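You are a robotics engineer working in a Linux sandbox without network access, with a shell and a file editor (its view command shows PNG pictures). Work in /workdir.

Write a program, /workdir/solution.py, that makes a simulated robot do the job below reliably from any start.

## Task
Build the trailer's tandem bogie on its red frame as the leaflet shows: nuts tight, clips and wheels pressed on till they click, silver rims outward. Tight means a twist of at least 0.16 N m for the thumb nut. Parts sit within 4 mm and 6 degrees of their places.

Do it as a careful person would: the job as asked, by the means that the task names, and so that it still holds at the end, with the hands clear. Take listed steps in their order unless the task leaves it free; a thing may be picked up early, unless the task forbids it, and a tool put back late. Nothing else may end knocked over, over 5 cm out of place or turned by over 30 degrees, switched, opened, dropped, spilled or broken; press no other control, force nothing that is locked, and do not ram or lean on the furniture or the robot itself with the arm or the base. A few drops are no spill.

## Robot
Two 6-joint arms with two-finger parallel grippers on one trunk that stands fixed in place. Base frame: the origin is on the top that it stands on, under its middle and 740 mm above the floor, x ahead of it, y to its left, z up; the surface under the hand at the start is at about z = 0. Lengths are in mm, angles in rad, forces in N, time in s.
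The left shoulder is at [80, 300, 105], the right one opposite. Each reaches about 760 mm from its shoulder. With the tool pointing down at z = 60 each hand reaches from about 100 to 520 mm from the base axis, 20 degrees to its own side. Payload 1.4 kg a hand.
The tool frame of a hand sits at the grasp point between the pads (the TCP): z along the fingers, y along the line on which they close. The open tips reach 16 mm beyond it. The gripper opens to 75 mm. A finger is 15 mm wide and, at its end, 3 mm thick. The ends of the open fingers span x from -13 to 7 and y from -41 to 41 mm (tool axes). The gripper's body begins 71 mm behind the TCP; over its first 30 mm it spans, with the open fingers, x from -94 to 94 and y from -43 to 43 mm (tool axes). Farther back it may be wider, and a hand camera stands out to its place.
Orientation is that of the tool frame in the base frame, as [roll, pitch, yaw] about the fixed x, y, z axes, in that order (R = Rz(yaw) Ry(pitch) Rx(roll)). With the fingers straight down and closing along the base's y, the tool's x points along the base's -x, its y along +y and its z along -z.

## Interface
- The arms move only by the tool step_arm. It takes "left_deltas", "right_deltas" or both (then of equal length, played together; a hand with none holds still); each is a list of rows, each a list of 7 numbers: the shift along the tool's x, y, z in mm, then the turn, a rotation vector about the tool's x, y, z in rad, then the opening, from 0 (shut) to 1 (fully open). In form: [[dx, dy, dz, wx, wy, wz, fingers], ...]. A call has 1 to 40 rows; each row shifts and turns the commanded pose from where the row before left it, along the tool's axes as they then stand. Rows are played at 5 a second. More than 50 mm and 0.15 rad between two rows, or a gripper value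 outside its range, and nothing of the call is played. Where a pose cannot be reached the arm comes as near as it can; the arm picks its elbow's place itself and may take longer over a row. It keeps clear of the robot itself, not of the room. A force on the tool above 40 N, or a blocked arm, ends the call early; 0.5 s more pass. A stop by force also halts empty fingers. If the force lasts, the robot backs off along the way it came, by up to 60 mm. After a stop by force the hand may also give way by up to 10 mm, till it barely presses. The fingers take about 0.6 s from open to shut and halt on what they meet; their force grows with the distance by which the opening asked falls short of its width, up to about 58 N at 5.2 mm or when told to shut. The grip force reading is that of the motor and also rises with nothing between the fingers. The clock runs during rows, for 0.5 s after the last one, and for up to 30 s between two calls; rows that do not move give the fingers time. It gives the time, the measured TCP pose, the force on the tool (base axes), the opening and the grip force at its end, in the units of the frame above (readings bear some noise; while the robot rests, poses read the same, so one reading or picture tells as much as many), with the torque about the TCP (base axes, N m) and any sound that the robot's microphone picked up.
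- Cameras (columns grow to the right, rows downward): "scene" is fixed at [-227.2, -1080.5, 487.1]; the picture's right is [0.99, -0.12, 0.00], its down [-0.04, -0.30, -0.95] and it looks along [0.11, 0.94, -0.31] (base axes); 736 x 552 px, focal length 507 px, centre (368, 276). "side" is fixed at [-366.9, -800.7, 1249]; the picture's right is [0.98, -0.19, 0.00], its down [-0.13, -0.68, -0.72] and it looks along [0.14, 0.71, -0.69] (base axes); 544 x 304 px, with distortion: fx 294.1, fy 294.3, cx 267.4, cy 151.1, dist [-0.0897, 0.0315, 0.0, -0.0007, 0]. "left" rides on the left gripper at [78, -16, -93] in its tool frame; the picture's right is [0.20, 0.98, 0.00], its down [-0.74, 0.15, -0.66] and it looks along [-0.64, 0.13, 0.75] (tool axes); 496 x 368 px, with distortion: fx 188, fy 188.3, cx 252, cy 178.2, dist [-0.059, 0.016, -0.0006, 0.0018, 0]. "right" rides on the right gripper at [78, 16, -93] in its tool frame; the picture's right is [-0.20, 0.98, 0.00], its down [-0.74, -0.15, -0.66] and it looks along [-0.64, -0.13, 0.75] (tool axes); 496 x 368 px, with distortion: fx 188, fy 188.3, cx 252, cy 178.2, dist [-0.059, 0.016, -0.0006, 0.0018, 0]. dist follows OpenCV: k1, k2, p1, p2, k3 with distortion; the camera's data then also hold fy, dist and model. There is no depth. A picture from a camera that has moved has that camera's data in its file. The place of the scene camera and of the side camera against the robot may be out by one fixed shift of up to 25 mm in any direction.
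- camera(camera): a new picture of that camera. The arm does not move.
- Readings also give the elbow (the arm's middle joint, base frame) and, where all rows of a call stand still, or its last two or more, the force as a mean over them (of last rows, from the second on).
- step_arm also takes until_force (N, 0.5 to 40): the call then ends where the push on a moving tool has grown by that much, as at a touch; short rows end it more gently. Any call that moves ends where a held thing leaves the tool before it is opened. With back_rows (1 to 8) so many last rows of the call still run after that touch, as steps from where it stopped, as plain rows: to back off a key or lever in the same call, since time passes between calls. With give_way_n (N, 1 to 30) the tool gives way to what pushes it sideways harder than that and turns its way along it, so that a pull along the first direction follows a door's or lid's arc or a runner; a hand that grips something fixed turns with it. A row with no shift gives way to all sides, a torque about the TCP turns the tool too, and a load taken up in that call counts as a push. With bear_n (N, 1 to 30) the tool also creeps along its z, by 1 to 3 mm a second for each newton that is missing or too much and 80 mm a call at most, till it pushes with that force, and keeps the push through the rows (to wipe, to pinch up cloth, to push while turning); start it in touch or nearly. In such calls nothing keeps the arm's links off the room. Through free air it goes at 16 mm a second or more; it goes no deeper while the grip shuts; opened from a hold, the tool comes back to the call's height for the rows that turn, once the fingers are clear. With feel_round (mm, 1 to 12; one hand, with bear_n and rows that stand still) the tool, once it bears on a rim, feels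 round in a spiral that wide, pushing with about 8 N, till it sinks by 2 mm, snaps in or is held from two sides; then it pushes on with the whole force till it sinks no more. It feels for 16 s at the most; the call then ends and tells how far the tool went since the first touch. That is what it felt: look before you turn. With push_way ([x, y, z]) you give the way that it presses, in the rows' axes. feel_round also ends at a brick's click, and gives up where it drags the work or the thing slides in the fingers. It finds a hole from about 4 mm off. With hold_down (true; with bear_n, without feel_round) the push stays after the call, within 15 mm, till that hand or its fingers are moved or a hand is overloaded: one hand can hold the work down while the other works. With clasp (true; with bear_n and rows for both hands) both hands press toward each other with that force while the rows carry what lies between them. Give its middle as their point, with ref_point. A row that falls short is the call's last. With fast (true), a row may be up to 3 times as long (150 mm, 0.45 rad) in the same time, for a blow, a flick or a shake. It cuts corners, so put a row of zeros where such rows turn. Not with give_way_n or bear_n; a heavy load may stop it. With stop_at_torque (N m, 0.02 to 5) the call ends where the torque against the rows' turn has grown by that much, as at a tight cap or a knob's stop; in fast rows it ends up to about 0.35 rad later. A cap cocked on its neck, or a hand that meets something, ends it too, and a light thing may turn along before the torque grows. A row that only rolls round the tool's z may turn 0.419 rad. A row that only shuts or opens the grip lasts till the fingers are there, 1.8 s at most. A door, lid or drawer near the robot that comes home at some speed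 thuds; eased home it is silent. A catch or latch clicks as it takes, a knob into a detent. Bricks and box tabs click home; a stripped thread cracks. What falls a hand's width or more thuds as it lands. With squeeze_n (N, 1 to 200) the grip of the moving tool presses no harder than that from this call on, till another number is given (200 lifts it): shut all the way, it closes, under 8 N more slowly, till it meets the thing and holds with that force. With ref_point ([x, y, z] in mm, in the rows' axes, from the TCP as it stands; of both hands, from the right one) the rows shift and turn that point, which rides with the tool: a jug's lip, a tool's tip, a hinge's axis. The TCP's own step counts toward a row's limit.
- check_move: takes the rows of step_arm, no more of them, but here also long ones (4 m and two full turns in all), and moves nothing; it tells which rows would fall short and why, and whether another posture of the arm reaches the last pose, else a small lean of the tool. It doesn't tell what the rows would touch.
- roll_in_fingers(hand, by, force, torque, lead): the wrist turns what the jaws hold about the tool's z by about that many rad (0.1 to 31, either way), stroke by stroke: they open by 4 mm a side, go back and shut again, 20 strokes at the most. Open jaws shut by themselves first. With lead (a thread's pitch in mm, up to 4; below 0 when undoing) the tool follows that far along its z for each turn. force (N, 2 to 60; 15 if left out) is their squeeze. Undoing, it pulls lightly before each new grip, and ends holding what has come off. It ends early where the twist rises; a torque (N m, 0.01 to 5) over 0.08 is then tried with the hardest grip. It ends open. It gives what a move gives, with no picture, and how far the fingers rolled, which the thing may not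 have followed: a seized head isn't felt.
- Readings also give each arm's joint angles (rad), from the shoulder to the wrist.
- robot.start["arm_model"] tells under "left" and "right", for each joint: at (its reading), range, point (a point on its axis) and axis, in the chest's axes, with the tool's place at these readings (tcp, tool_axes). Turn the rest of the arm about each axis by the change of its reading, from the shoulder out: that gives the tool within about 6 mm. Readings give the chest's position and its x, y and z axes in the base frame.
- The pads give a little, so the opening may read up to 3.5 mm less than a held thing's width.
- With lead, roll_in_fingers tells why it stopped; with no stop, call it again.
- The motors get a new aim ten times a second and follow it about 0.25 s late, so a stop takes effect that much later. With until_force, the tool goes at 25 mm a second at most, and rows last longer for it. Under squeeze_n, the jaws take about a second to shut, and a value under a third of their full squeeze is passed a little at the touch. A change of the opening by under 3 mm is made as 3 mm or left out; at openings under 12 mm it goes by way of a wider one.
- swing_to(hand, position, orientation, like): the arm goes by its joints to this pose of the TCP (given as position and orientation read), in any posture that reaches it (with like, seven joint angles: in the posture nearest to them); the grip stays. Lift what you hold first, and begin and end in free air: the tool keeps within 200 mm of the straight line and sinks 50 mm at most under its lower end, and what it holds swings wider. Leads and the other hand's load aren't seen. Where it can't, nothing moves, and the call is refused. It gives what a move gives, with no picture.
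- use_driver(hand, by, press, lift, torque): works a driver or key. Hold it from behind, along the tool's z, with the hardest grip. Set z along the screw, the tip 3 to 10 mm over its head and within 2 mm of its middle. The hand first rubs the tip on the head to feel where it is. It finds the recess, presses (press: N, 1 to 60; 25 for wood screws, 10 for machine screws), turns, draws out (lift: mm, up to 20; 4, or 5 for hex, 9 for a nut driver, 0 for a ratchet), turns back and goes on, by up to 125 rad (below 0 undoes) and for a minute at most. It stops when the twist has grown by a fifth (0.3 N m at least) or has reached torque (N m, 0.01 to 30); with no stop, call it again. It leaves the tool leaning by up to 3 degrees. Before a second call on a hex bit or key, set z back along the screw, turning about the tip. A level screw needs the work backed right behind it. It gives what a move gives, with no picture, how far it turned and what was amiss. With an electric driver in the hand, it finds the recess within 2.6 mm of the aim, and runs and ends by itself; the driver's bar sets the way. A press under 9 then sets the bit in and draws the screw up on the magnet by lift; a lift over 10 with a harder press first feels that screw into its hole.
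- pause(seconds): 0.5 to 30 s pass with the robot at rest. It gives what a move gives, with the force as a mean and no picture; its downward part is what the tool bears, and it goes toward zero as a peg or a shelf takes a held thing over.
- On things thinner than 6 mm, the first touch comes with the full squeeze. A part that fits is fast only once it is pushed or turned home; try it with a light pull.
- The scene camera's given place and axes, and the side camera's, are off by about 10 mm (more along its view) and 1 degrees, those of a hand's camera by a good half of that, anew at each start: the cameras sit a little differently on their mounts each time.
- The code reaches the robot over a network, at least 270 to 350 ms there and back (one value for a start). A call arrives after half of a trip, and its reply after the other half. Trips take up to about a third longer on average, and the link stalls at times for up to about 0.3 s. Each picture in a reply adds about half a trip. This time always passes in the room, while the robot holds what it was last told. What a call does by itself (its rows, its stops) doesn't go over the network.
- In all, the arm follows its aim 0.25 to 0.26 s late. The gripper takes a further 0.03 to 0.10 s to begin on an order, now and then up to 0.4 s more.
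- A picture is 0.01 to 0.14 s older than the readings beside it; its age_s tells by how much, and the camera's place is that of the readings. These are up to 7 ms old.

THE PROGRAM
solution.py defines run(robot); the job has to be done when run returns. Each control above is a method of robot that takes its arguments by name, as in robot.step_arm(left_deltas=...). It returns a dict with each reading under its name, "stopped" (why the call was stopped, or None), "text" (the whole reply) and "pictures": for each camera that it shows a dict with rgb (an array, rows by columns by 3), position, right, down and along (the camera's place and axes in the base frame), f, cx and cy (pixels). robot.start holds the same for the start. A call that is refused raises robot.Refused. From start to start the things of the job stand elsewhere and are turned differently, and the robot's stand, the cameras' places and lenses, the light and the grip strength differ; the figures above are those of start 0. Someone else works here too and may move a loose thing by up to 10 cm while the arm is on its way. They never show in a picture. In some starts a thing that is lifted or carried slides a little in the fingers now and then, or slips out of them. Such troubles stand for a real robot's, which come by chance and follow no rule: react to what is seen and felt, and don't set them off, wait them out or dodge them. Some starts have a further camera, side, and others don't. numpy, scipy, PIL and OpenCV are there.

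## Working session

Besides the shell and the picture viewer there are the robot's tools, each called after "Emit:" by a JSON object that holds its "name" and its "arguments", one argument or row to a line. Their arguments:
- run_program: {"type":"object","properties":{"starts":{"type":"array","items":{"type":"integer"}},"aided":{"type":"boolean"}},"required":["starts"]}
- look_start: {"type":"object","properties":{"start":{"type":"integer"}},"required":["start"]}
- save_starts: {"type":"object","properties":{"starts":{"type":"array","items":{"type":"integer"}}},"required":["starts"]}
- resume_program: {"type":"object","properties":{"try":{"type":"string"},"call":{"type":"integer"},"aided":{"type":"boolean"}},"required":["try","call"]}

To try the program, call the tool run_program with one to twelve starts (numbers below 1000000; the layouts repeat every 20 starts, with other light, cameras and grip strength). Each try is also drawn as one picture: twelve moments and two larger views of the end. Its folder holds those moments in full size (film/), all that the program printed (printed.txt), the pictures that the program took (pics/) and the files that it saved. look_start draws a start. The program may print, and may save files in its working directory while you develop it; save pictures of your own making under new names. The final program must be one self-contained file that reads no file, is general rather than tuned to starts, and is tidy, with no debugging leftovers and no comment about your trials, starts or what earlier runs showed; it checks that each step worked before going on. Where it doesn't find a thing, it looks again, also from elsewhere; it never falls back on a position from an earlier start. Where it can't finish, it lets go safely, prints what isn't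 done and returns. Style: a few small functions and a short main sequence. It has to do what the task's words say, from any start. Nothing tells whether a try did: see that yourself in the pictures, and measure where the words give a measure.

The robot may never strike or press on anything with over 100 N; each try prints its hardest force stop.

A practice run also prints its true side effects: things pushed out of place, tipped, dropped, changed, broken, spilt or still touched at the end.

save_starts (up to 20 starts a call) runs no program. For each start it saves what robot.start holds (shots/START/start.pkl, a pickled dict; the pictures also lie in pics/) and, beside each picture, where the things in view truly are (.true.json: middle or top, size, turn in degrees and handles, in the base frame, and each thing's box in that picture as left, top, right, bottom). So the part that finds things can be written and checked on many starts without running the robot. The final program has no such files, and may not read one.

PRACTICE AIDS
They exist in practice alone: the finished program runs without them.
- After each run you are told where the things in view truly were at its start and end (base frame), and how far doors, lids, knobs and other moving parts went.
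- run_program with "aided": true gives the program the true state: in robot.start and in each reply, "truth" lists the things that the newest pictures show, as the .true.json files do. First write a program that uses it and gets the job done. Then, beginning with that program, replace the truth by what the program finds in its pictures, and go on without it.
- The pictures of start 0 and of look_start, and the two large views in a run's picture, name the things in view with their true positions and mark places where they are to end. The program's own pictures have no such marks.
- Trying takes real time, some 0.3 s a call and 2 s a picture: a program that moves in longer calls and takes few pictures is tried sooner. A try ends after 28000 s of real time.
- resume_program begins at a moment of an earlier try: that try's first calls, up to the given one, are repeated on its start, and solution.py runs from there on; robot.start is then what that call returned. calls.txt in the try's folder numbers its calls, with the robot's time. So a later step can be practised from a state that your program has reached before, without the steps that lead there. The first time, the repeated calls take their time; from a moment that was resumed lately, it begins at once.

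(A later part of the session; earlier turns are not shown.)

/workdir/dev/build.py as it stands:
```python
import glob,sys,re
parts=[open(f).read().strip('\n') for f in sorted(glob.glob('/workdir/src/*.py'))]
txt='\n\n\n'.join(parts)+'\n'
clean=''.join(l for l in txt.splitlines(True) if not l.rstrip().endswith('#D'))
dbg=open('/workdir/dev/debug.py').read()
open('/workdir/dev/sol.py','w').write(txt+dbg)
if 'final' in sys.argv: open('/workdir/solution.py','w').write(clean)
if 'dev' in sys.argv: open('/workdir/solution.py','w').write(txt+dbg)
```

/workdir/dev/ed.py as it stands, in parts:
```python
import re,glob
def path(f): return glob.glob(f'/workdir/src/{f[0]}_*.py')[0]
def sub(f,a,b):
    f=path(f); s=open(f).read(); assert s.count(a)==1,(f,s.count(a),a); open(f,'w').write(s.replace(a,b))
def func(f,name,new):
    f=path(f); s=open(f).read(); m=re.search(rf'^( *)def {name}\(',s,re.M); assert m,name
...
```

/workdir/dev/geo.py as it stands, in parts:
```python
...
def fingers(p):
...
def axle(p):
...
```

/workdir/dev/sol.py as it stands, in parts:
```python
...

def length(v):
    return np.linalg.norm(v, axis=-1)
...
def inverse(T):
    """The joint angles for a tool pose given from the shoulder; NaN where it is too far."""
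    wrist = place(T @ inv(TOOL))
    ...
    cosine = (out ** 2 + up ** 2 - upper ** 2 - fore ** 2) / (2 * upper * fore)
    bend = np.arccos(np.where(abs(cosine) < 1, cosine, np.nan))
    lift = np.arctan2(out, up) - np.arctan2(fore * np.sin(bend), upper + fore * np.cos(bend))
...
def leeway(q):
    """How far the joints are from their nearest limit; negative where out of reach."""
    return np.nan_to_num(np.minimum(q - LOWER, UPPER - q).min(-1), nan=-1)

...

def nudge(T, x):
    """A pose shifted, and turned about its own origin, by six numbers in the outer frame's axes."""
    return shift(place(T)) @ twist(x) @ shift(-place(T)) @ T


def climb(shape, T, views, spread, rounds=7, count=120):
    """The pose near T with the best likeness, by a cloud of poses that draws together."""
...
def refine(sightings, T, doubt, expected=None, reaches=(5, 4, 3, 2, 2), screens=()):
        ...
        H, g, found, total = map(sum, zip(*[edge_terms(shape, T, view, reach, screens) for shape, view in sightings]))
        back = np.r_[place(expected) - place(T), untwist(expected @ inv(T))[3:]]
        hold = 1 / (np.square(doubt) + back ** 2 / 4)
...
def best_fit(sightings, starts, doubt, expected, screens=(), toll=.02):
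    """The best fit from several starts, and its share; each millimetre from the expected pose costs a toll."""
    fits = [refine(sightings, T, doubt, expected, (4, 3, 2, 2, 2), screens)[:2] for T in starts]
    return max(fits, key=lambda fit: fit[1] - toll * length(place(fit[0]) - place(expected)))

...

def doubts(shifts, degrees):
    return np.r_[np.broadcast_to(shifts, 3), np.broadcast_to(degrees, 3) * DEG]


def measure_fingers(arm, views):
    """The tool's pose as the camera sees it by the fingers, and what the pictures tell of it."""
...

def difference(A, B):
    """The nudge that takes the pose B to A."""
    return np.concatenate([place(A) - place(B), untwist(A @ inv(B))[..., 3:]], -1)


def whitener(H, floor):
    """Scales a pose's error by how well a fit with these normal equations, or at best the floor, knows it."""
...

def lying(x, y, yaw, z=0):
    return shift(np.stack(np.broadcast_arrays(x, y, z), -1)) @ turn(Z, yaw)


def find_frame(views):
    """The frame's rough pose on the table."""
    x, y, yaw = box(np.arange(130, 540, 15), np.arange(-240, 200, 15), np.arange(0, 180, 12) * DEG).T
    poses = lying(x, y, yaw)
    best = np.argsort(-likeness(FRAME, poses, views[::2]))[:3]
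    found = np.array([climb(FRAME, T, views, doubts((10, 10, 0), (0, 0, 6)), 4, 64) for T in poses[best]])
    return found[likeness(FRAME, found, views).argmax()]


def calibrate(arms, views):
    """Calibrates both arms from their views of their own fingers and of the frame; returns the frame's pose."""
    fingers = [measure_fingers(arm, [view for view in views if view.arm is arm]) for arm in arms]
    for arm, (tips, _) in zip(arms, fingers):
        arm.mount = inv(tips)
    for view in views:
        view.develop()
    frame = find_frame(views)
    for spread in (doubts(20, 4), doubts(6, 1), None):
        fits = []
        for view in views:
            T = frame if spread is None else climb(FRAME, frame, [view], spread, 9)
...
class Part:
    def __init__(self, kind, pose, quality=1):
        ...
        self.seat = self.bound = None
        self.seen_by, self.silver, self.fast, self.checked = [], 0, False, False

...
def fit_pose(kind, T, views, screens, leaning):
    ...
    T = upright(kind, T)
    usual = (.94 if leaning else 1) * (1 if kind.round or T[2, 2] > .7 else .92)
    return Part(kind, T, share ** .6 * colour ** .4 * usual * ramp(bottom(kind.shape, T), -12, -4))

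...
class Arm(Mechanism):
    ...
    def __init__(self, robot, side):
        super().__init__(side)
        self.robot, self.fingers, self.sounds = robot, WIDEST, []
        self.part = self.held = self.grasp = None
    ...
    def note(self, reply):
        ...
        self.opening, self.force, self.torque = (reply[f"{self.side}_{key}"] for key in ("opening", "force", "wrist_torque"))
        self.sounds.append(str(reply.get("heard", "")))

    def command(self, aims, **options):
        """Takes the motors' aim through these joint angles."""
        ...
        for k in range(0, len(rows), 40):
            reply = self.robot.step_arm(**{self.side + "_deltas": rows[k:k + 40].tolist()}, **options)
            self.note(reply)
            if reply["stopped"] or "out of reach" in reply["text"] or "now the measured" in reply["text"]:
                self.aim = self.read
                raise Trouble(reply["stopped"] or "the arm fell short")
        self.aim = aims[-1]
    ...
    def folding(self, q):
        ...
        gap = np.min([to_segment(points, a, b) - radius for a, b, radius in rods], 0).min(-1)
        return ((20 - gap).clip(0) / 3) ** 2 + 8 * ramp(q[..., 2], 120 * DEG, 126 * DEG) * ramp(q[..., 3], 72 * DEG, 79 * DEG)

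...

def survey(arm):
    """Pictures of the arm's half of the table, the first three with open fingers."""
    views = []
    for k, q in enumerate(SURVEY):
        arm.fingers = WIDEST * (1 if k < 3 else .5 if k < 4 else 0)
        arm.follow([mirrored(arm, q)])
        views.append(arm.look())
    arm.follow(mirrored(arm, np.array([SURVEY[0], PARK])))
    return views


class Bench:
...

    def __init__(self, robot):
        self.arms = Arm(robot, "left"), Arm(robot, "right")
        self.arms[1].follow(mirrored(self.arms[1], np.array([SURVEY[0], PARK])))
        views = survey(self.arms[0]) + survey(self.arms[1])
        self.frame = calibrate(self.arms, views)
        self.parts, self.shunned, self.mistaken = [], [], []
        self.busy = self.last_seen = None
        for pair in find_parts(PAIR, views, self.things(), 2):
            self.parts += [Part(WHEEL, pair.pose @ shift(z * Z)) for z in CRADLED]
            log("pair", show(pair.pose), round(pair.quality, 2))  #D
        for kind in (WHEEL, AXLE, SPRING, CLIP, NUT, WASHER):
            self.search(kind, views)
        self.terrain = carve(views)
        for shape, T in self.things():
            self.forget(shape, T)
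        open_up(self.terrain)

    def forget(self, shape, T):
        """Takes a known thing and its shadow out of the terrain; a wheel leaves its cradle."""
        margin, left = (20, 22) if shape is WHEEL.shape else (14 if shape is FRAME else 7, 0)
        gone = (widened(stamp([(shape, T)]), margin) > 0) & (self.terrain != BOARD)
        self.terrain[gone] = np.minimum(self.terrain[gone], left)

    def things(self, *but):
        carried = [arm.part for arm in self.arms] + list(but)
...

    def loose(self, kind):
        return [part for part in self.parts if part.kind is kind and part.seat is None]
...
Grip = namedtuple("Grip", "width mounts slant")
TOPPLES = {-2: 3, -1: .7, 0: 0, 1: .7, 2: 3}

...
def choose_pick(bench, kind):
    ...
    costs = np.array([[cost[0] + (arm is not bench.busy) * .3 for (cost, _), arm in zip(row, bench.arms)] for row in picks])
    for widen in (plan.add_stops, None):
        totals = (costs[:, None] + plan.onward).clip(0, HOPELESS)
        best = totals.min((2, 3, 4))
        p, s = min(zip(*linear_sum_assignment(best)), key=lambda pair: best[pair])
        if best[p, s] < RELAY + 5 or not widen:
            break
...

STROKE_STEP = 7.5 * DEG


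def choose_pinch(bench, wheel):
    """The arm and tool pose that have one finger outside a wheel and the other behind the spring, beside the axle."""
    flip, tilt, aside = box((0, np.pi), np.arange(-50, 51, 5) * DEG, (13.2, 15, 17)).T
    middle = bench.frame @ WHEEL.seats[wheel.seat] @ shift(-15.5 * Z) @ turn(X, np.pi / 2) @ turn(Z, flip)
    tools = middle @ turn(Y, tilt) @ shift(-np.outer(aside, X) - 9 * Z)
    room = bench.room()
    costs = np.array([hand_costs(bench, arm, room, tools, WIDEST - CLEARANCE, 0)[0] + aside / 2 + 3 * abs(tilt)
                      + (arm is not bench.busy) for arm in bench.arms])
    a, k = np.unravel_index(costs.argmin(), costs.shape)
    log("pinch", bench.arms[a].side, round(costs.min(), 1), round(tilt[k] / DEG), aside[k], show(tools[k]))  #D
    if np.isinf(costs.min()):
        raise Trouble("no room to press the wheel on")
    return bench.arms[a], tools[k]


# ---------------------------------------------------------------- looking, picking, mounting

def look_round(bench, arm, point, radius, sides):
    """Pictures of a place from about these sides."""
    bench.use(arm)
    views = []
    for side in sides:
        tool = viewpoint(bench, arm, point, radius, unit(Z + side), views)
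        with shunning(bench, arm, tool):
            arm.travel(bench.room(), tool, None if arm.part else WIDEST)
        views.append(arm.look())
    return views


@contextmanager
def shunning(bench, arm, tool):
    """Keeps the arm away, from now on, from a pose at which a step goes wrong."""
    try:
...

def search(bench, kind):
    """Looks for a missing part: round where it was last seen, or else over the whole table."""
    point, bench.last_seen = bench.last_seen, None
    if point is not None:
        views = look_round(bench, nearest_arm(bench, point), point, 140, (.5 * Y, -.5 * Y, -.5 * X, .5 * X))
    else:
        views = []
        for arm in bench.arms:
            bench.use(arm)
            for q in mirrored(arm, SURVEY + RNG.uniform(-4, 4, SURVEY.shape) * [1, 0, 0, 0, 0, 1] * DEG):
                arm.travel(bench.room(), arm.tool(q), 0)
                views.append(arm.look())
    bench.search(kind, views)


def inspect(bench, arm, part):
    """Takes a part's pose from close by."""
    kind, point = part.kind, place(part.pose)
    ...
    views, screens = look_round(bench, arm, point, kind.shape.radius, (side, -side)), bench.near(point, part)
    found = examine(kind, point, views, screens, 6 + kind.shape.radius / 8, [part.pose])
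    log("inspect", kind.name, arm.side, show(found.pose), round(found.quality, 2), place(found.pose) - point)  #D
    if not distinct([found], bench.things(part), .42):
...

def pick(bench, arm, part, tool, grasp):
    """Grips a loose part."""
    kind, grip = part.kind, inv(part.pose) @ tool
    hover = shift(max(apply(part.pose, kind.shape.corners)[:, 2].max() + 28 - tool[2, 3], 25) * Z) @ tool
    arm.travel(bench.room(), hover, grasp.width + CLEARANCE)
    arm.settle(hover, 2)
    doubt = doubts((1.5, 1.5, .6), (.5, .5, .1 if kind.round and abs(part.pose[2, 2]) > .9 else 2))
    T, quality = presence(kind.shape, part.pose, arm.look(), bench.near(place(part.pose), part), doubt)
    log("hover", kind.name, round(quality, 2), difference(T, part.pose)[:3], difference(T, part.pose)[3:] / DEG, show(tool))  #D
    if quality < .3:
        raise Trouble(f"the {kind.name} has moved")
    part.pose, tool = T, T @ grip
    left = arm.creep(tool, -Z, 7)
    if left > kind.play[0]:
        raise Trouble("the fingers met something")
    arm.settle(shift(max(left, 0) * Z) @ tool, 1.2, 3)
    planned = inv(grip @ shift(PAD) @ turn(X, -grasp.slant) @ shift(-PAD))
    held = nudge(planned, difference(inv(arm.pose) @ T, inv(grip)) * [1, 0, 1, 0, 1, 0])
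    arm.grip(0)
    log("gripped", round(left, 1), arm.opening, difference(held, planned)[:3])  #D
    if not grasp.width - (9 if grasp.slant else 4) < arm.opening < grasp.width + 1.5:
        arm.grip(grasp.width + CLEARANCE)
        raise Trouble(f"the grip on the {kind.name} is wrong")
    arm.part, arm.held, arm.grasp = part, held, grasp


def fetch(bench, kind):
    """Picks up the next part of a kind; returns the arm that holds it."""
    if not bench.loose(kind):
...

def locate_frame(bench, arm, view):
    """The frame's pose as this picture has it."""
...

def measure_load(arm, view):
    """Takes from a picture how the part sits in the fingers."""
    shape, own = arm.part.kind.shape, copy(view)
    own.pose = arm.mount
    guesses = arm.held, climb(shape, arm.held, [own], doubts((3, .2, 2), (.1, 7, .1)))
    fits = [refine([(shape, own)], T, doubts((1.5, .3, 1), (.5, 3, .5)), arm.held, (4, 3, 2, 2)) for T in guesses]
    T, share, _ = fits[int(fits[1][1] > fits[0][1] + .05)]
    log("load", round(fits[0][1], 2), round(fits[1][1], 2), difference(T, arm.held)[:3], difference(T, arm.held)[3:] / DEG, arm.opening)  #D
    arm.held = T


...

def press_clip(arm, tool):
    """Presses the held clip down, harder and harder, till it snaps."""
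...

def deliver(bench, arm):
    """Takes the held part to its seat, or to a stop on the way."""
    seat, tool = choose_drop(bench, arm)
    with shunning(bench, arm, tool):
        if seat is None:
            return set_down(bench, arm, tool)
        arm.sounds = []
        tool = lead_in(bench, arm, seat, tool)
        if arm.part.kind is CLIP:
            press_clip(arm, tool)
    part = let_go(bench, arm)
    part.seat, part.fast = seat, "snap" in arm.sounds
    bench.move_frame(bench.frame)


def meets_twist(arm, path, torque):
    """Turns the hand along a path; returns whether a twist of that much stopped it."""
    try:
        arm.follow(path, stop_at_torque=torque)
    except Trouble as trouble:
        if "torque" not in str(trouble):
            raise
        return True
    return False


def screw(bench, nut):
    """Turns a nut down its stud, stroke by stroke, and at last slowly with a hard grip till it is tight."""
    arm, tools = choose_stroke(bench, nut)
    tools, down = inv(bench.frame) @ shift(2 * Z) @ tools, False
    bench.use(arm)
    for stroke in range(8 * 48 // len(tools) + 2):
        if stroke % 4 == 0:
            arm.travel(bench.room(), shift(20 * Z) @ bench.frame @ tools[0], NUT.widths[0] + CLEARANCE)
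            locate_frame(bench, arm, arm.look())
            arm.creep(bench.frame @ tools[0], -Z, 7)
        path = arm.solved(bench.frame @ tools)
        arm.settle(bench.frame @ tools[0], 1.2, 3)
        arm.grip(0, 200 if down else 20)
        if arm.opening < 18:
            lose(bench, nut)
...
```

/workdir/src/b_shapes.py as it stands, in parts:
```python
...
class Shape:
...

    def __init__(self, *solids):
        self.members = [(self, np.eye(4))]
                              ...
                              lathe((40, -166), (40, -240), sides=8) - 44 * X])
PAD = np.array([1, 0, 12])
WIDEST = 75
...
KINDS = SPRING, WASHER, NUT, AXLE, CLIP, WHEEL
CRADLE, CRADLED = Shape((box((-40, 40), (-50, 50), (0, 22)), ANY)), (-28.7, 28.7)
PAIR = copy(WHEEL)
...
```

```bash
cd /workdir/dev && cat > e3.py <<'EOF'
from ed import *
sub('a','"""The joint angles for a tool pose given from the shoulder; NaN where it is too far."""','"""The joint angles for a tool pose given from the shoulder; beyond their limits where it is out of reach."""')
sub('a','np.arccos(np.where(abs(cosine) < 1, cosine, np.nan))','np.arccos(np.clip(cosine, -1, 1))')
sub('a','np.nan_to_num(np.minimum(q - LOWER, UPPER - q).min(-1), nan=-1)','np.minimum(q - LOWER, UPPER - q).min(-1)')
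sub('b','CRADLE, CRADLED = Shape((box((-40, 40), (-50, 50), (0, 22)), ANY)), (-28.7, 28.7)','CRADLE, CRADLED = Shape((box((-22, 22), (-40, 40), (0, 22)), ANY)), (-28.7, 28.7)')
sub('c','''its share; each millimetre from the expected pose costs a toll."""''','''its share; straying from the expected pose costs a toll."""''')
sub('c','toll * length(place(fit[0]) - place(expected)))','toll * length(difference(fit[0], expected) / doubts(1, 5)))')
# move helpers to geometry
sub('d','''def doubts(shifts, degrees):
    return np.r_[np.broadcast_to(shifts, 3), np.broadcast_to(degrees, 3) * DEG]


''','')
sub('d','''def difference(A, B):
    """The nudge that takes the pose B to A."""
    return np.concatenate([place(A) - place(B), untwist(A @ inv(B))[..., 3:]], -1)


''','')
sub('d','''def lying(x, y, yaw, z=0):
    return shift(np.stack(np.broadcast_arrays(x, y, z), -1)) @ turn(Z, yaw)


''','')
sub('c','''def nudge(T, x):
    """A pose shifted, and turned about its own origin, by six numbers in the outer frame's axes."""
    return shift(place(T)) @ twist(x) @ shift(-place(T)) @ T


''','')
sub('c','''        back = np.r_[place(expected) - place(T), untwist(expected @ inv(T))[3:]]''','''        back = difference(expected, T)''')
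sub('a','def length(v):','''def lying(x, y, yaw, z=0):
    return shift(np.stack(np.broadcast_arrays(x, y, z), -1)) @ turn(Z, yaw)


def heading(v):
    return np.arctan2(v[1], v[0])


def nudge(T, x):
    """A pose shifted, and turned about its own origin, by six numbers in the outer frame's axes."""
    return shift(place(T)) @ twist(x) @ shift(-place(T)) @ T


def difference(A, B):
    """The nudge that takes the pose B to A."""
    return np.concatenate([place(A) - place(B), untwist(A @ inv(B))[..., 3:]], -1)


def doubts(shifts, degrees):
    """The sizes of a nudge's six numbers."""
    return np.r_[np.broadcast_to(shifts, 3), np.broadcast_to(degrees, 3) * DEG]


def length(v):''')
sub('e','self.seen_by, self.silver, self.fast, self.checked = [], 0, False, False','self.seen_by, self.silver, self.tries, self.fast, self.checked = [], 0, 0, False, False')
sub('e','''    usual = (.94 if leaning else 1) * (1 if kind.round or T[2, 2] > .7 else .92)
''','''    usual = (.94 if leaning else 1) * (1 if kind.round or T[2, 2] > .7 else .92) * (1 - .3 * ramp(-T[1, 3], 440, 490))
''')
sub('g','((20 - gap).clip(0) / 3) ** 2','((12 - gap).clip(0) / 4) ** 2')
sub('g','robot, WIDEST, []','robot, WIDEST, ""')
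sub('g','''        self.sounds.append(str(reply.get("heard", "")))

    def command''','''        self.sounds += str(reply.get("heard", ""))

    def command''')
sub('g','self.sounds.append(str(reply.get("heard", "")))','self.sounds += str(reply.get("heard", ""))')
sub('g','''            reply = self.robot.step_arm(**{self.side + "_deltas": rows[k:k + 40].tolist()}, **options)
''','''            try:
                reply = self.robot.step_arm(**{self.side + "_deltas": rows[k:k + 40].tolist()}, **options)
            except self.robot.Refused as refusal:
                raise Trouble(refusal)
''')
# ---- bench
func('h','survey','''def survey(arm):
    """Pictures of the arm's half of the table, the first three with open fingers."""
    views = []
    for k, q in enumerate(SURVEY):
        arm.fingers = WIDEST * (1 if k < 3 else .5 if k < 4 else 0)
        with suppress(Trouble):
            arm.follow([mirrored(arm, q)])
        views.append(arm.look())
    arm.follow(mirrored(arm, np.array([SURVEY[0], PARK])))
    return views
''')
func('h','__init__','''    def __init__(self, robot):
        self.arms = Arm(robot, "left"), Arm(robot, "right")
        self.arms[1].follow(mirrored(self.arms[1], np.array([SURVEY[0], PARK])))
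        self.take_in(survey(self.arms[0]) + survey(self.arms[1]))

    def take_in(self, views):
        self.frame = calibrate(self.arms, views)
        self.parts, self.shunned, self.mistaken = [], [], []
        self.busy = self.last_seen = None
        self.step, self.frame_sought = 0, -2
        for pair in find_parts(PAIR, views, self.things(), 2):
            self.parts += [Part(WHEEL, pair.pose @ shift(z * Z)) for z in CRADLED]
            log("pair", show(pair.pose), round(pair.quality, 2))  #D
        for kind in (WHEEL, AXLE, SPRING, CLIP, NUT, WASHER):
            self.search(kind, views)
        self.terrain = carve(views)
        for shape, T in self.things():
            shadow = widened(stamp([(shape, T)]), 20 if shape is WHEEL.shape else 14 if shape is FRAME else 7)
            self.terrain[(shadow > 0) & (self.terrain != BOARD)] = 0
        open_up(self.terrain)
        cradles = [(CRADLE, lying(*wheel.pose[:2, 3], heading(wheel.pose[:, 2]))) for wheel in self.loose(WHEEL)]
        self.terrain = np.maximum(self.terrain, stamp(cradles))
''')
sub('h','''    def forget(self, shape, T):
        """Takes a known thing and its shadow out of the terrain; a wheel leaves its cradle."""
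        margin, left = (20, 22) if shape is WHEEL.shape else (14 if shape is FRAME else 7, 0)
        gone = (widened(stamp([(shape, T)]), margin) > 0) & (self.terrain != BOARD)
        self.terrain[gone] = np.minimum(self.terrain[gone], left)

''','')
sub('h','''    def loose(self, kind):''','''    def bogie(self):
        """The frame with the parts that are known to sit on it."""
        return Assembly([(FRAME, SAME)] + [(p.kind.shape, p.kind.seats[p.seat]) for p in self.parts if p.checked])

    def unfinished(self):
        return [kind for kind in KINDS if sum(p.kind is kind and p.checked for p in self.parts) < len(kind.seats)]

    def loose(self, kind):''')
# ---- planning
sub('i','''        p, s = min(zip(*linear_sum_assignment(best)), key=lambda pair: best[pair])
''','''        p, s = min(zip(*linear_sum_assignment(best)), key=lambda pair: best[pair] + blocked[pair])
''')
sub('i','''    for widen in (plan.add_stops, None):
''','''    entries = np.array([place(T) + entry(kind, T) for T in bench.frame @ kind.seats[plan.seats]])
    near = np.array([length(entries - place(part.pose)) < 2.6 * kind.shape.radius for part in parts])
    blocked = 6 * (near.sum(0) - near)
    for widen in (plan.add_stops, None):
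''')
sub('i','''STROKE_STEP = 7.5 * DEG


''','''def cheapest(bench, room, tools, width, extra):
    """The best arm and tool pose of several, the pose given from the frame."""
    costs = np.array([hand_costs(bench, arm, room, tools, width, 0)[0] + extra + (arm is not bench.busy) for arm in bench.arms])
    a, k = np.unravel_index(costs.argmin(), costs.shape)
    log("cheapest", bench.arms[a].side, round(costs.min(), 1), show(tools[k]))  #D
    if np.isinf(costs.min()):
        raise Trouble("no room for the hand")
    return bench.arms[a], inv(bench.frame) @ tools[k]


def choose_press(bench, clip):
    """The arm and tool pose that have the shut fingertips over a clip, and the soft wrist right above them."""
    yaw, tilt = box(np.arange(0, 360, 15) * DEG, np.arange(-29, -4, 4) * DEG).T
    tools = shift(place(clip.pose) + 12 * Z) @ turn(Z, yaw) @ DOWN @ turn(Y, tilt) @ shift(-TIP)
    return cheapest(bench, bench.room(clip), tools, 0, 25 * abs(tilt + 13 * DEG))


''')
sub('i','TOPPLES = {','STROKE_STEP = 7.5 * DEG\nTOPPLES = {')
sub('b','PAD = np.array([1, 0, 12])','PAD, TIP = np.array([1, 0, 12]), np.array([7, 0, 16])')
func('i','choose_pinch','''def choose_pinch(bench, wheel):
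    """The arm and tool pose that have one finger outside a wheel and the other behind the spring, beside the axle."""
    flip, tilt, aside = box((0, np.pi), np.arange(-50, 51, 5) * DEG, (13.2, 15, 17)).T
    middle = wheel.pose @ shift(-15.5 * Z) @ turn(X, np.pi / 2) @ turn(Z, flip)
    tools = middle @ turn(Y, tilt) @ shift(-np.outer(aside, X) - 9 * Z)
    return cheapest(bench, bench.room(), tools, WIDEST - CLEARANCE, aside / 2 + 3 * abs(tilt))


def choose_site(bench):
    """A pose of the frame near its own that leaves the wheels a free way on to the axles; None if its own does."""
    moves = box(np.arange(-40, 41, 5), np.arange(-40, 41, 5), np.arange(-15, 16, 5) * DEG)
    moves = moves[(length(moves[:, :2]) < 41) & ((length(moves[:, :2]) > 14) | (length(moves) == 0))]
    sites = nudge(bench.frame, moves @ np.eye(6)[[0, 1, 5]]).astype(np.float32)
    ways = [shift(k * entry(WHEEL, T)) @ T for T in WHEEL.seats for k in (0, .5, 1.2)]
    wheels = apply(sites, np.concatenate([apply(T, WHEEL.shape.skin(400)[0]) for T in ways]))
    plate = apply(sites, box(np.linspace(-55, 55, 23), np.linspace(-125, 125, 51), [0]))
    others = np.maximum(bench.terrain, stamp(bench.things()[1:]))
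    cost = length(moves[:, :2]) / 30 + 4 * abs(moves[:, 2]) + 2.5 * moves.any(1)
    for margin, toll in (0, 4), (4, 2), (9, 1):
        cost += toll * ramp(-above(widened(bench.terrain, margin), wheels).min(1), -2, 4)
        cost += toll * ramp((above(widened(others, margin), plate) < 0).sum(1), 0, 4)
    log("site", round(cost[~moves.any(1)][0], 1), round(cost.min(), 1), moves[cost.argmin()] / [1, 1, DEG])  #D
    return sites[cost.argmin()].astype(float) if moves[cost.argmin()].any() else None


def choose_hold(bench, site):
    """The arm and tool pose that grip the frame's middle cross member, and can take it to a site."""
    flip, tilt, aside = box((0, np.pi), np.arange(-45, 21, 5) * DEG, np.arange(-12, 13, 4)).T
    grips = turn(Z, flip) @ DOWN @ shift(np.outer(aside, X) - 18 * Z) @ turn(Y, tilt) @ shift(-PAD)
    extra = np.min([arm.strain(site @ grips) for arm in bench.arms], 0) + abs(aside) / 8
    return cheapest(bench, bench.room(), bench.frame @ grips, 14, extra)
''')
# ---- steps
func('j','search','''def search(bench, kind):
    """Looks for a missing part: round where it was last seen, or else over the whole table."""
    point, bench.last_seen = bench.last_seen, None
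    if point is not None:
        views = look_round(bench, nearest_arm(bench, point), point, 140, (.5 * Y, -.5 * Y, -.5 * X, .5 * X))
    else:
        views = []
        for arm in bench.arms:
            bench.use(arm)
            for q in mirrored(arm, SURVEY + RNG.uniform(-4, 4, SURVEY.shape) * [1, 0, 0, 0, 0, 1] * DEG):
                with suppress(Trouble):
                    arm.travel(bench.room(), arm.tool(q), 0)
                views.append(arm.look())
    bench.search(kind, views)
    if point is None and not bench.loose(kind):
        bench.mistaken = []
''')
sub('j','''    found = examine(kind, point, views, screens, 6 + kind.shape.radius / 8, [part.pose])
''','''    found = polish(examine(kind, point, views, screens, 6 + kind.shape.radius / 8, [part.pose]), views, screens)
''')
func('j','pick','''def pick(bench, arm, part, tool, grasp):
    """Grips a loose part."""
    kind, grip, screens = part.kind, inv(part.pose) @ tool, bench.near(place(part.pose), part)
    hover = shift(max(apply(part.pose, kind.shape.corners)[:, 2].max() + 28 - tool[2, 3], 25) * Z) @ tool
    arm.travel(bench.room(), hover, grasp.width + CLEARANCE)
    arm.settle(hover, 2)
    for view in views_of(place(part.pose), [arm.look()], screens, 1):
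        doubt = doubts((1.5, 1.5, .6), (.5, .5, .1 if kind.round and abs(part.pose[2, 2]) > .9 else 2))
        T, quality = presence(kind.shape, part.pose, view, screens, doubt)
        log("hover", kind.name, round(quality, 2), difference(T, part.pose)[:3], difference(T, part.pose)[3:] / DEG, show(tool))  #D
        if quality < .3:
            raise Trouble(f"the {kind.name} has moved")
        part.pose, tool = T, T @ grip
    left = arm.creep(tool, -Z, 7)
    if left > kind.play[0]:
        raise Trouble("the fingers met something")
    arm.settle(shift(max(left, 0) * Z) @ tool, 1.2, 3)
    planned = inv(grip @ shift(PAD) @ turn(X, -grasp.slant) @ shift(-PAD))
    held = nudge(planned, difference(inv(arm.pose) @ part.pose, inv(grip)) * [1, 0, 1, 0, 1, 0])
    arm.grip(0)
    log("gripped", round(left, 1), arm.opening, difference(held, planned)[:3])  #D
    if not grasp.width - (9 if grasp.slant else 4) < arm.opening < grasp.width + 1.5:
        if kind is AXLE and grasp.width < arm.opening < 15:
            part.pose, part.seen_by = part.pose @ turn(Z, 30 * DEG), [arm]
        arm.grip(grasp.width + CLEARANCE)
        raise Trouble(f"the grip on the {kind.name} is wrong")
    arm.part, arm.held, arm.grasp = part, held, grasp
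''')
func('j','locate_frame','''def seek_frame(bench, arm):
    """Takes the frame's pose anew, from several sides."""
    views = look_round(bench, arm, place(bench.frame), 170, (.5 * Y, -.5 * Y, -.5 * X))
    bogie, rough = bench.bogie(), find_frame(views)
    starts = [bench.frame, rough if rough[:3, 0] @ bench.frame[:3, 0] > 0 else rough @ turn(Z, np.pi)]
    starts += [climb(bogie, T, views, doubts((8, 8, 2), (2, 2, 4))) for T in starts]
    fits = [refine([(bogie, view) for view in views], T, doubts((9, 9, .5), (.2, .2, 4)), lying(*T[:2, 3], heading(T[:, 0])),
                   (7, 5, 4, 3, 2, 2), load_of(arm)) for T in starts]
    T, share, _ = max(fits, key=lambda fit: fit[1])
    log("sought", [round(fit[1], 2) for fit in fits], difference(T, bench.frame)[:3], difference(T, bench.frame)[3:] / DEG)  #D
    if share > .35:
        bench.frame_sought = bench.step
        bench.move_frame(T)


def load_of(arm):
    return [(arm.part.kind.shape, arm.pose @ arm.held)] if arm.part else []


def locate_frame(bench, arm, view):
    """The frame's pose as this picture has it; where that is in doubt, the frame is sought anew."""
    sightings, doubt = [(bench.bogie(), view)], doubts((3, 3, 1.2), (.3, .3, 1.5))
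    screens = load_of(arm) + [(p.kind.shape, p.pose) for p in bench.parts if not p.checked and p is not arm.part
                              and length(place(p.pose) - place(bench.frame)) < 230]
    T, share, _ = refine(sightings, bench.frame, doubt, None, (6, 4, 3, 2), screens)
    if share < .62:
        starts = [T, *nudge(bench.frame, box((-6, 0, 6), (-6, 0, 6), [0]) @ np.eye(6)[:3])]
        T, share = best_fit(sightings, starts, doubt, bench.frame, screens, .006)
    move = difference(T, bench.frame) * [1, 1, 0, 0, 0, 1]
    log("frame", round(share, 2), difference(T, bench.frame)[:3], difference(T, bench.frame)[3:] / DEG)  #D
    if share < .43 + .17 * ramp(length(move / doubts(1, .5)), 4, 8) and bench.step > bench.frame_sought + 1:
        seek_frame(bench, arm)
        raise Trouble("the frame may have moved")
    bench.move_frame(nudge(bench.frame, move * .7 * ramp(share, .5, .65)))
    return T if share > .4 else bench.frame


def reach_in(bench, arm, grip, opening, play=4):
    """Lowers the hand to a tool pose that is given from the frame; returns the frame's pose as the hand sees it."""
    bench.use(arm)
    over = shift(max(88 - grip[2, 3], 24) * Z)
    with shunning(bench, arm, bench.frame @ grip):
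        arm.travel(bench.room(), over @ bench.frame @ grip, opening)
        frame = locate_frame(bench, arm, arm.look())
        arm.settle(over @ frame @ grip)
        if arm.creep(frame @ grip, -Z, 5) > play:
            raise Trouble("the fingers met something")
    return frame


def make_room(bench):
    """Drags the bare frame a little way, if the wheels would have no room where it stands."""
    site = choose_site(bench)
    if site is not None:
        arm, grip = choose_hold(bench, site)
        reach_in(bench, arm, grip, 28)
        arm.grip(0)
        grip = inv(bench.frame) @ arm.pose
        left = arm.creep(site @ grip, unit(place(site @ grip) - place(arm.pose)), 8)
        arm.relax()
        T = arm.pose @ inv(grip)
        log("dragged", round(left, 1), arm.opening, arm.force, difference(T, site)[:3], difference(T, site)[3:] / DEG)  #D
        bench.move_frame(lying(*T[:2, 3], heading(T[:, 0])))
        arm.grip(28)
        seek_frame(bench, arm)
''')
func('j','measure_load','''def measure_load(arm, view):
    """Takes from a picture how the part sits in the fingers."""
    shape, own, near = arm.part.kind.shape, copy(view), np.arange(-6, 7, 3)
    own.pose = arm.mount
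    starts = [climb(shape, arm.held, [own], doubts((3, .2, 2), (.1, 7, .1))), *shift(box(near, [0], near)) @ arm.held]
    toll = .012 if shape is WHEEL.shape else .02
    T, share = best_fit([(shape, own)], starts, doubts((3, .3, 3), (.5, 3, .5)), arm.held, toll=toll)
    log("load", round(share, 2), difference(T, arm.held)[:3], difference(T, arm.held)[3:] / DEG, arm.opening)  #D
    arm.held = T
''')
func('j','lead_in','''def line_up(bench, arm, goal, away):
    """Holds the part off its goal on the frame, by pictures of both; returns the tool pose for the goal."""
    tool = bench.frame @ goal @ inv(arm.held)
    for _ in range(3):
        arm.settle(shift(away) @ tool, 1.5)
        check_load(bench, arm)
        view = arm.look()
        measure_load(arm, view)
        tool, before = locate_frame(bench, arm, view) @ goal @ inv(arm.held), tool
        if length(place(tool) - place(before)) < 4:
            break
    return tool


def lead_in(bench, arm, seat, tool):
    """Brings the held part on to its seat as far as it goes without force, feeling for the way if need be."""
    kind, goal = arm.part.kind, inv(bench.frame) @ tool @ arm.held
    raised = length(place(goal) - place(kind.seats[seat]))
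    out, reach = unit(entry(kind, bench.frame @ goal)), kind.entry - raised
    arm.travel(bench.room(), shift(out * reach) @ tool)
    for offsets in (0, 2.2, -2.2), (0, 4.4, -4.4, 2j, -2j), (0, 3 + 2j, 3 - 2j, -3 + 2j, -3 - 2j, 6.6, -6.6):
        tool, back = line_up(bench, arm, goal, out * reach), reach
        across = unit(np.cross(place(tool @ arm.held) - place(tool @ arm.mount), out))
        for offset in offsets:
            aimed = shift(offset.real * np.cross(out, across) + offset.imag * across) @ tool
            arm.settle(shift(out * back) @ aimed)
            left = arm.creep(aimed, -out, 3)
            log("led in", kind.name, seat, offset, round(left + raised, 1), difference(arm.pose, aimed)[:3], arm.force, show(tool))  #D
            if left + raised < kind.play[1]:
                return
            arm.relax()
            back = min(left + 6, reach)
            caught = arm.creep(shift(out * back) @ aimed, out, 3) > 3
            if caught:
                log("caught")  #D
                return
        arm.creep(shift(out * reach) @ tool, out, 6)
    arm.grasp = arm.grasp._replace(mounts=False)
    raise Trouble(f"the {kind.name} doesn't go on")
''')
s=open(path('j')).read()
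i=s.index('def press_clip'); s=s[:i]+'''def deliver(bench, arm):
    """Takes the held part to its seat, or to a stop on the way."""
    seat, tool = choose_drop(bench, arm)
    with shunning(bench, arm, tool):
        if seat is None:
            return set_down(bench, arm, tool)
        arm.sounds = ""
        lead_in(bench, arm, seat, tool)
    part = let_go(bench, arm)
    part.seat, part.tries, part.fast = seat, 0, "snap" in arm.sounds
    bench.move_frame(bench.frame)


# ---------------------------------------------------------------- fastening and checking

def meets_twist(arm, path, torque):
    """Turns the hand along a path; returns whether a twist of that much stopped it."""
    try:
        arm.follow(path, stop_at_torque=torque)
    except Trouble as trouble:
        if "torque" not in str(trouble):
            raise
        return True
    return False


def screw(bench, nut):
    """Turns a nut down its stud, stroke by stroke, and at last slowly with a hard grip; returns whether it is tight."""
    arm, tools = choose_stroke(bench, nut)
    grips, down, wide = inv(bench.frame) @ shift(2 * Z) @ tools, False, NUT.widths[0] + CLEARANCE
    for stroke in range(8 * 48 // len(tools) + 2):
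        if stroke % 4 == 0:
            tools = reach_in(bench, arm, grips[0], wide) @ grips
        path = arm.solved(tools)
        arm.settle(tools[0], 1.2, 3)
        arm.grip(0, 200 if down else 20)
        if arm.opening < 18:
            arm.grip(wide)
            return False
        slowly = np.linspace(path[:-1], path[1:], 4, axis=1)[:6, 1:].reshape(-1, 6)
        opening, start = arm.opening, arm.pose  #D
        stopped = meets_twist(arm, slowly, .3) if down else meets_twist(arm, path[1:], .15)
        log("stroke", down, stopped, round(length(untwist(inv(start) @ arm.pose)[3:]) / DEG), opening, arm.opening, arm.torque, arm.force, difference(arm.pose @ shift(PAD), start @ shift(PAD))[:3])  #D
        arm.relax()
        arm.grip(wide)
        if down and stopped:
            return True
        down = stopped
        arm.follow(path[length(path - arm.q).argmin()::-1])
    return False


def press(bench, clip):
    """Presses a clip home with the shut fingertips, harder and harder; returns whether it clicked."""
    arm, grip = choose_press(bench, clip)
    arm.sounds = ""
    tool = reach_in(bench, arm, shift(-5 * Z) @ grip, 0, 10) @ shift(-5 * Z) @ grip
    for force in (22, 28, 33, 37):
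        if "snap" not in arm.sounds:
            log("press", force, difference(arm.pose @ shift(TIP), tool @ shift(TIP))[:3], arm.force)  #D
            with suppress(Trouble):
                arm.press(-force * Z, TIP)
    log("pressed", difference(arm.pose @ shift(TIP), tool @ shift(TIP))[:3], arm.sounds)  #D
    return "snap" in arm.sounds


def pinch(bench, wheel):
    """Presses a wheel home between the fingers, against the spring; returns whether it clicked."""
    arm, grip = choose_pinch(bench, wheel)
    arm.sounds = ""
    reach_in(bench, arm, grip, WIDEST)
    for squeeze in (25, 25, 35, 35, 45, 45, 200, 200):
        if "snap" not in arm.sounds:
            arm.grip(0, squeeze)
            log("pinched", squeeze, arm.opening, arm.sounds)  #D
    arm.grip(WIDEST)
    return "snap" in arm.sounds


FASTENINGS = {NUT: screw, CLIP: press, WHEEL: pinch}


def check_seated(bench, part, slack):
    """Looks whether a part sits within some slack of its seat, in doubt from two more sides; if not, it is loose."""
    arm, kind, point = bench.busy, part.kind, place(part.pose)
    arm.rise(bench.room())
    for side in (None, .7 * bench.frame[:3, 0], -.7 * bench.frame[:3, 0]):
        view = arm.look() if side is None else look_round(bench, arm, point, kind.shape.radius, [side])[0]
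        seat = locate_frame(bench, arm, view) @ kind.seats[part.seat]
        for expected in shift(np.outer(np.arange(0, slack + 1, 3), unit(entry(kind, seat)))) @ seat:
            T, quality = presence(kind.shape, expected, view, bench.near(point, part), doubts(1.5, 1.5))
            log("SEATED", kind.name, part.seat, round(quality, 2), difference(T, seat)[:3], difference(T, seat)[3:] / DEG)  #D
            if quality > .36 and length(difference(T, expected) / doubts((5, 5, 3.5), 6)) < 1:
                return
    if not part.fast:
        part.seat = None
        raise Trouble(f"the {kind.name} isn't on its seat")


def secure(bench, part):
    """Fastens a part that has been put on, if its kind needs that, and checks it."""
    fasten = FASTENINGS.get(part.kind)
    if fasten and not part.fast and part.tries < 3:
        if part.tries:
            check_seated(bench, part, 6)
        part.fast, part.tries = fasten(bench, part), part.tries + 1
        if not part.fast:
            raise Trouble(f"the {part.kind.name} isn't fast")
    check_seated(bench, part, 0)
    part.checked = True


# ---------------------------------------------------------------- the job

def advance(bench, kind):
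    """Takes the next step with the parts of a kind."""
    for part in bench.parts:
        if part.seat is not None and not part.checked:
            return secure(bench, part)
    deliver(bench, bench.busy if bench.busy and bench.busy.part else fetch(bench, kind))


def attempt(bench, step, *arguments):
    """Takes a step, and brings the arm clear if it goes wrong; returns whether it worked."""
    bench.step += 1
    checkpoint(bench, (bench.unfinished() or [WHEEL])[0])  #D
    try:
        step(bench, *arguments)
        return True
    except Trouble as trouble:
        log("TROUBLE", trouble)  #D
    if arm := bench.busy:
        with suppress(Trouble):
            arm.relax()
            check_load(bench, arm)
        with suppress(Trouble):
            if not arm.part and arm.fingers < arm.opening - 2:
                arm.grip(arm.opening + CLEARANCE)
            arm.rise(bench.room())
    troubled()  #D
    return False


def withdraw(bench):
    """Lays down what is still held, and parks the arms."""
    arm = bench.busy
    if arm and arm.part:
        arm.grasp = arm.grasp._replace(mounts=False)
        deliver(bench, arm)
    bench.use(None)


def run(robot):
    bench = Bench(robot)
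    any(attempt(bench, make_room) for _ in range(3))
    while bench.unfinished() and bench.step < 110:
        attempt(bench, advance, bench.unfinished()[0])
    any(attempt(bench, withdraw) for _ in range(5))
    undone = bench.unfinished() + [part.kind for part in bench.parts if part.kind in FASTENINGS and not part.fast]
    print("Not done: " + ", ".join(kind.name + "s" for kind in KINDS if kind in undone) if undone else "The bogie is built.")
'''
open(path('j'),'w').write(s)
EOF
python e3.py && python build.py && cat > site.py <<'EOF'
from runlab import *
sol.LEVEL=0
def bench_of(A,V,F,f):
    b=Bench.__new__(Bench); b.arms=A
    for a in A: a.__class__=Arm; a.part=a.held=None; a.q=mirrored(a,PARK)
    if os.path.exists(f):
        b.__dict__.update(pickle.load(open(f,'rb'))); K={k.name:k for k in KINDS}; b.parts=[Part(K[n],T,q) for n,T,q in b.parts]; return b
    sol.calibrate=lambda *a:F; b.take_in(V); d={k:v for k,v in b.__dict__.items() if k!='arms'}; d['parts']=[(p.kind.name,p.pose,p.quality) for p in b.parts]; pickle.dump(d,open(f,'wb'))
    return b
ALL=['s%d'%s for s in STARTS]+['033_start%d'%s for s in (0,1,3,4,6,7,13,16)]
def get(n):
    A,V,F,truth=survey(int(n[1:])) if n[0]=='s' else rsurvey(n)
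    return bench_of(A,V,F,f'/workdir/dev/bench_{n}.pkl'),V,truth
if __name__=='__main__':
  for n in ALL[int(sys.argv[1])::2]:
    b,V,truth=get(n); M=align(b.frame,truth); out=[]
    for p in b.parts:
        C=apply(M,[x['centre'] for x in truth if x['name']==TN[p.kind.name]]); d=length(C-place(p.pose)).min()
        if d>12 or p.quality<.5: out.append(f'{p.kind.name} {place(p.pose).round()} q{p.quality:.2f} d{d:.0f}')
    print(n,len(b.parts),out,end=' '); sol.LEVEL=1; s=choose_site(b)
    if s is not None: choose_hold(b,s)
    sol.LEVEL=0
EOF
mv site.py sites.py; export OMP_NUM_THREADS=1; (timeout 570 python sites.py 0 > o0.txt 2>&1 & timeout 570 python sites.py 1 > o1.txt 2>&1; wait); cat o0.txt o1.txt
```

```text
s0 16 [] site 7.0 5.9 [  0.  40. -15.]
cheapest left 6.0 (294.7,-1.8,29.8 yaw 92 z [0.01, -0.26, -0.97])
s5 16 [] site 0.0 0.0 [0. 0. 0.]
s8 16 [] site 6.4 3.0 [-15.   0.   0.]
cheapest right 5.6 (447.4,-28.8,29.8 yaw 176 z [0.26, -0.02, -0.97])
s14 16 ['washer [419. 167.   8.] q0.48 d2'] site 0.0 0.0 [0. 0. 0.]
s18 16 ['axle [ 214. -469.   16.] q0.49 d3'] site 0.0 0.0 [0. 0. 0.]
033_start1 16 ['leaf spring [580. 206.  13.] q0.46 d19'] site 0.0 0.0 [0. 0. 0.]
033_start4 16 ['clip [254.  82.   6.] q0.73 d87'] site 7.0 3.3 [-5. 25.  0.]
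cheapest right 5.8 (297.9,-131.9,30.0 yaw 117 z [0.04, -0.08, -1.0])
033_start7 16 [] site 6.9 3.2 [20.  0.  0.]
cheapest left 6.0 (271.4,-6.8,29.8 yaw 89 z [-0.0, -0.26, -0.97])
033_start16 16 [] site 0.0 0.0 [0. 0. 0.]
s2 16 [] site 7.0 3.0 [15.  0.  0.]
cheapest right 6.0 (189.9,-100.7,29.8 yaw -164 z [0.25, 0.07, -0.97])
s6 16 [] site 0.0 0.0 [0. 0. 0.]
s11 16 ['clip [652. 338.   4.] q0.48 d4'] site 7.0 4.4 [-35.   0. -10.]
cheapest right 6.4 (471.3,-0.3,29.6 yaw -178 z [0.34, 0.01, -0.94])
s15 16 ['thumb nut [ 60. 527.  11.] q0.50 d273'] site 1.5 1.5 [0. 0. 0.]
033_start0 16 [] site 7.0 5.9 [  0.  40. -15.]
cheapest left 5.6 (294.3,-1.9,29.8 yaw 92 z [0.01, -0.26, -0.97])
033_start3 16 ['clip [570. 269.   7.] q0.60 d70'] site 0.0 0.0 [0. 0. 0.]
033_start6 15 ['axle [477. 109.  17.] q0.39 d433'] site 0.0 0.0 [0. 0. 0.]
033_start13 16 [] site 0.0 0.0 [0. 0. 0.]
```

```bash
cd /workdir/dev && cat > t.py <<'EOF'
from sites import *
ims=[]
for n in ('s0','s2','s11','s8','033_start4','033_start7'):
    b,V,truth=get(n); s=choose_site(b); H=np.maximum(b.terrain,stamp(b.things())); im=cv2.applyColorMap(np.minimum(H.astype(int)*4,255).astype(np.uint8),cv2.COLORMAP_TURBO)
    for F,col in ((b.frame,(255,255,255)),(s,(255,0,255))):
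        for a in(1,-1):
            for y in AXLES: cv2.polylines(im,[(apply(F,np.array([[59*a,y-27,0],[59*a,y+27,0],[126*a,y+27,0],[126*a,y-27,0]]))[:,:2]-MAP_CORNER)[:,::-1].astype(np.int32)],True,col)
    i,j=(b.frame[:2,3]-MAP_CORNER).astype(int); im=im[i-200:i+200,j-220:j+220][::-1,::-1].copy(); cv2.putText(im,n,(5,15),0,.5,(255,255,255)); ims.append(im)
sheet(ims,3)
EOF
python t.py
```

```text
(no output)
```

View /workdir/dev/v.png

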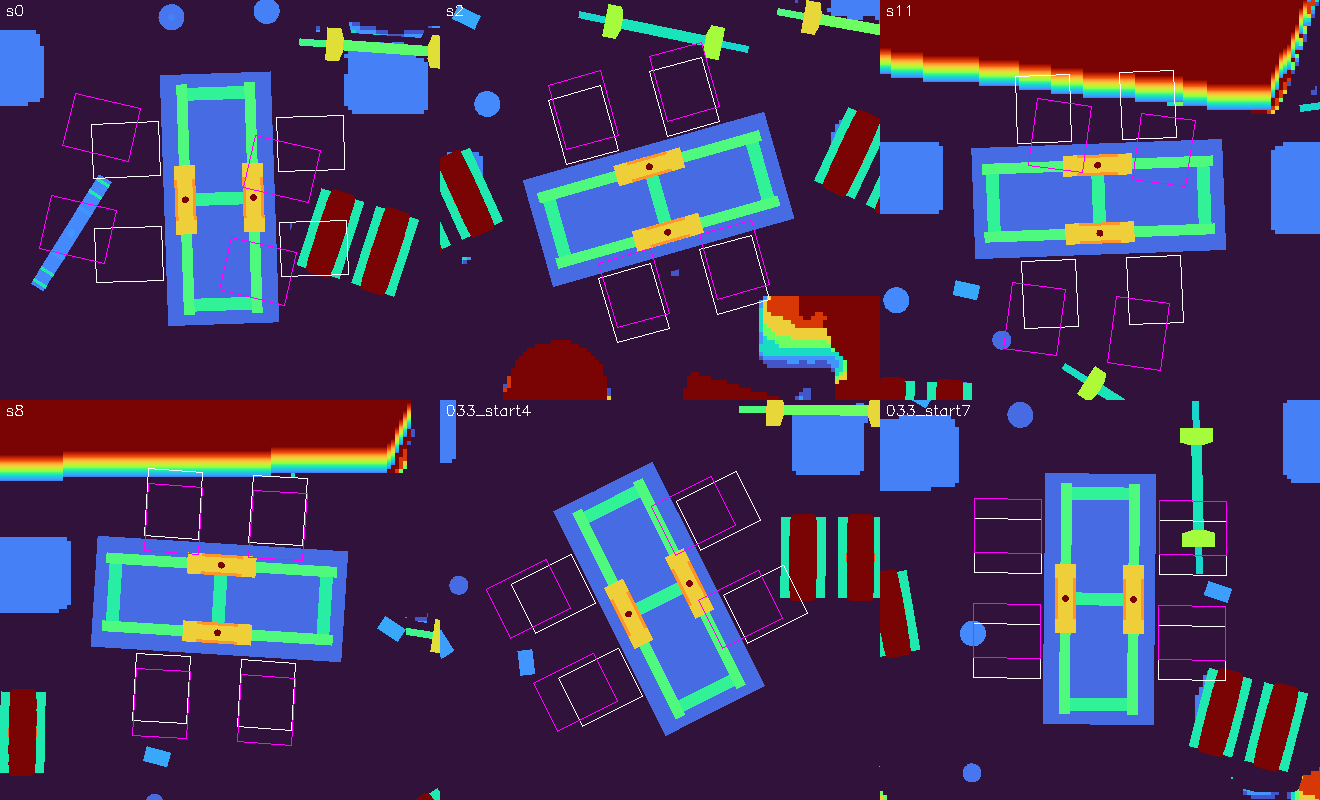

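```bash
cd /workdir/dev && python - <<'EOF'
from ed import *
sub('i','for k in (0, .5, 1.2)]','for k in (0, .5, 1)]')
sub('i','+ 2.5 * moves.any(1)','+ 3.2 * moves.any(1)')
sub('i','''    moves = box(np.arange(-40, 41, 5), np.arange(-40, 41, 5), np.arange(-15, 16, 5) * DEG)
    moves = moves[(length(moves[:, :2]) < 41) & ((length(moves[:, :2]) > 14) | (length(moves) == 0))]
''','''    moves = box(np.arange(-44, 45, 4), np.arange(-44, 45, 4), np.arange(-10, 11, 5) * DEG)
    moves = moves[(abs(length(moves[:, :2]) - 30) < 15) | ~moves.any(1)]
''')
sub('i','cost = length(moves[:, :2]) / 30 +','cost = length(moves[:, :2]) / 50 +')
EOF
python build.py; cat > t.py <<'EOF'
from sites import *
for n in ('033_start6','s15','033_start4','033_start3','033_start1'):
    b,V,truth=get(n); M=align(b.frame,truth); print(n)
    for x in truth:
        if x['name'] in TN.values():
            c=apply(M,[x['centre']])[0]; P=[p for p in b.parts if TN[p.kind.name]==x['name']]; d=min([length(place(p.pose)-c) for p in P] or [999])
            if d>8: print('  ',x['name'],c.round(),x['tilt'],x['yaw'],round(d))
    print('  ',[sum(x['name']==t for x in truth) for t in TN.values()])
EOF
python t.py
```

```text
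033_start6
   leaf spring [462.  98.  20.] 22 -48.0 296
   axle [ 439. -322.   23.] 0 -101.0 50
   [2, 2, 2, 2, 4, 4]
s15
   thumb nut [477.  24.  12.] 38 -93.0 399
   trailer wheel [217. 115.  50.] 90 -67.0 9
   trailer wheel [239.  61.  50.] 90 -67.0 8
   [2, 2, 2, 2, 4, 4]
033_start4
   [2, 2, 2, 2, 3, 4]
033_start3
   [2, 2, 2, 2, 3, 4]
033_start1
   leaf spring [561. 202.  14.] 7 96.0 19
   [2, 2, 2, 2, 4, 4]
```

```bash
cd /workdir/dev && cat > t.py <<'EOF'
from sites import *
for n,kind,c in (('s15',NUT,[477,24,12]),('033_start6',AXLE,[439,-322,23])):
    b,V,truth=get(n); others=[x for x in b.things() if x[0] is not kind.shape]; screens=[(s,T) for s,T in others if s.radius>40]
    H=hot_spots(kind,V,30); d=length(H[:,:2]-c[:2]); print(n,np.argsort(d)[:3],np.sort(d)[:3].round())
    for k in range(3):
        see=views_of(H[d.argmin()],V,screens,6); T,q=best_guess(kind,kind.rests,H[d.argmin()],kind.shape.radius*.55,see); e=examine(kind,place(T),views_of(place(T),V,screens,8),screens,kind.shape.radius/5)
        print('  ',len(see),show(T),round(q,2),show(e.pose),round(e.quality,2))
    print([(place(p.pose).round().tolist(),round(p.quality,2)) for p in find_parts(kind,V,others,5)])
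    see=views_of(np.array(c),V,screens,4)
    ims=[draw(v,[(kind.shape,e.pose)],sc=4 if kind is NUT else 2,roi=(80,60) if kind is NUT else (160,120),gam=.7) for v in see]+([] if kind is NUT else ims)
sheet(ims,4)
EOF
python t.py
```

```text
s15 [2 0 4] [  4. 401. 584.]
   6 (477.8,24.2,5.7 yaw -65 z [-0.91, -0.42, 0.0]) 0.43 (475.5,25.8,9.6 yaw 87 z [0.83, -0.05, 0.56]) 0.55
   6 (477.3,23.2,10.2 yaw -39 z [-0.63, -0.77, 0.0]) 0.44 (480.3,26.4,9.1 yaw -89 z [-0.0, -0.0, 1.0]) 0.4
   6 (476.8,26.8,6.2 yaw -124 z [-0.83, 0.56, 0.0]) 0.45 (480.4,26.8,9.6 yaw 42 z [0.0, 0.0, 1.0]) 0.4
[([280.0, 371.0, 5.0], np.float64(0.71)), ([59.0, 528.0, 10.0], np.float64(0.47)), ([477.0, 26.0, 8.0], np.float64(0.42))]
033_start6 [12 15  1] [ 63.  66. 171.]
   4 (488.7,-331.3,22.5 yaw -11 z [-0.18, -0.98, 0.0]) 0.53 (487.9,-331.3,23.6 yaw -10 z [-0.18, -0.98, 0.0]) 0.64
   4 (488.6,-331.3,22.8 yaw -10 z [-0.18, -0.98, 0.0]) 0.53 (488.1,-331.1,23.3 yaw 170 z [0.18, 0.98, -0.0]) 0.64
   4 (489.5,-332.0,20.2 yaw -10 z [-0.17, -0.99, 0.0]) 0.52 (488.1,-331.2,23.2 yaw 170 z [0.18, 0.98, -0.0]) 0.64
[([440.0, -323.0, 24.0], np.float64(0.67)), ([488.0, -331.0, 24.0], np.float64(0.64)), ([477.0, 109.0, 17.0], np.float64(0.39))]
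```

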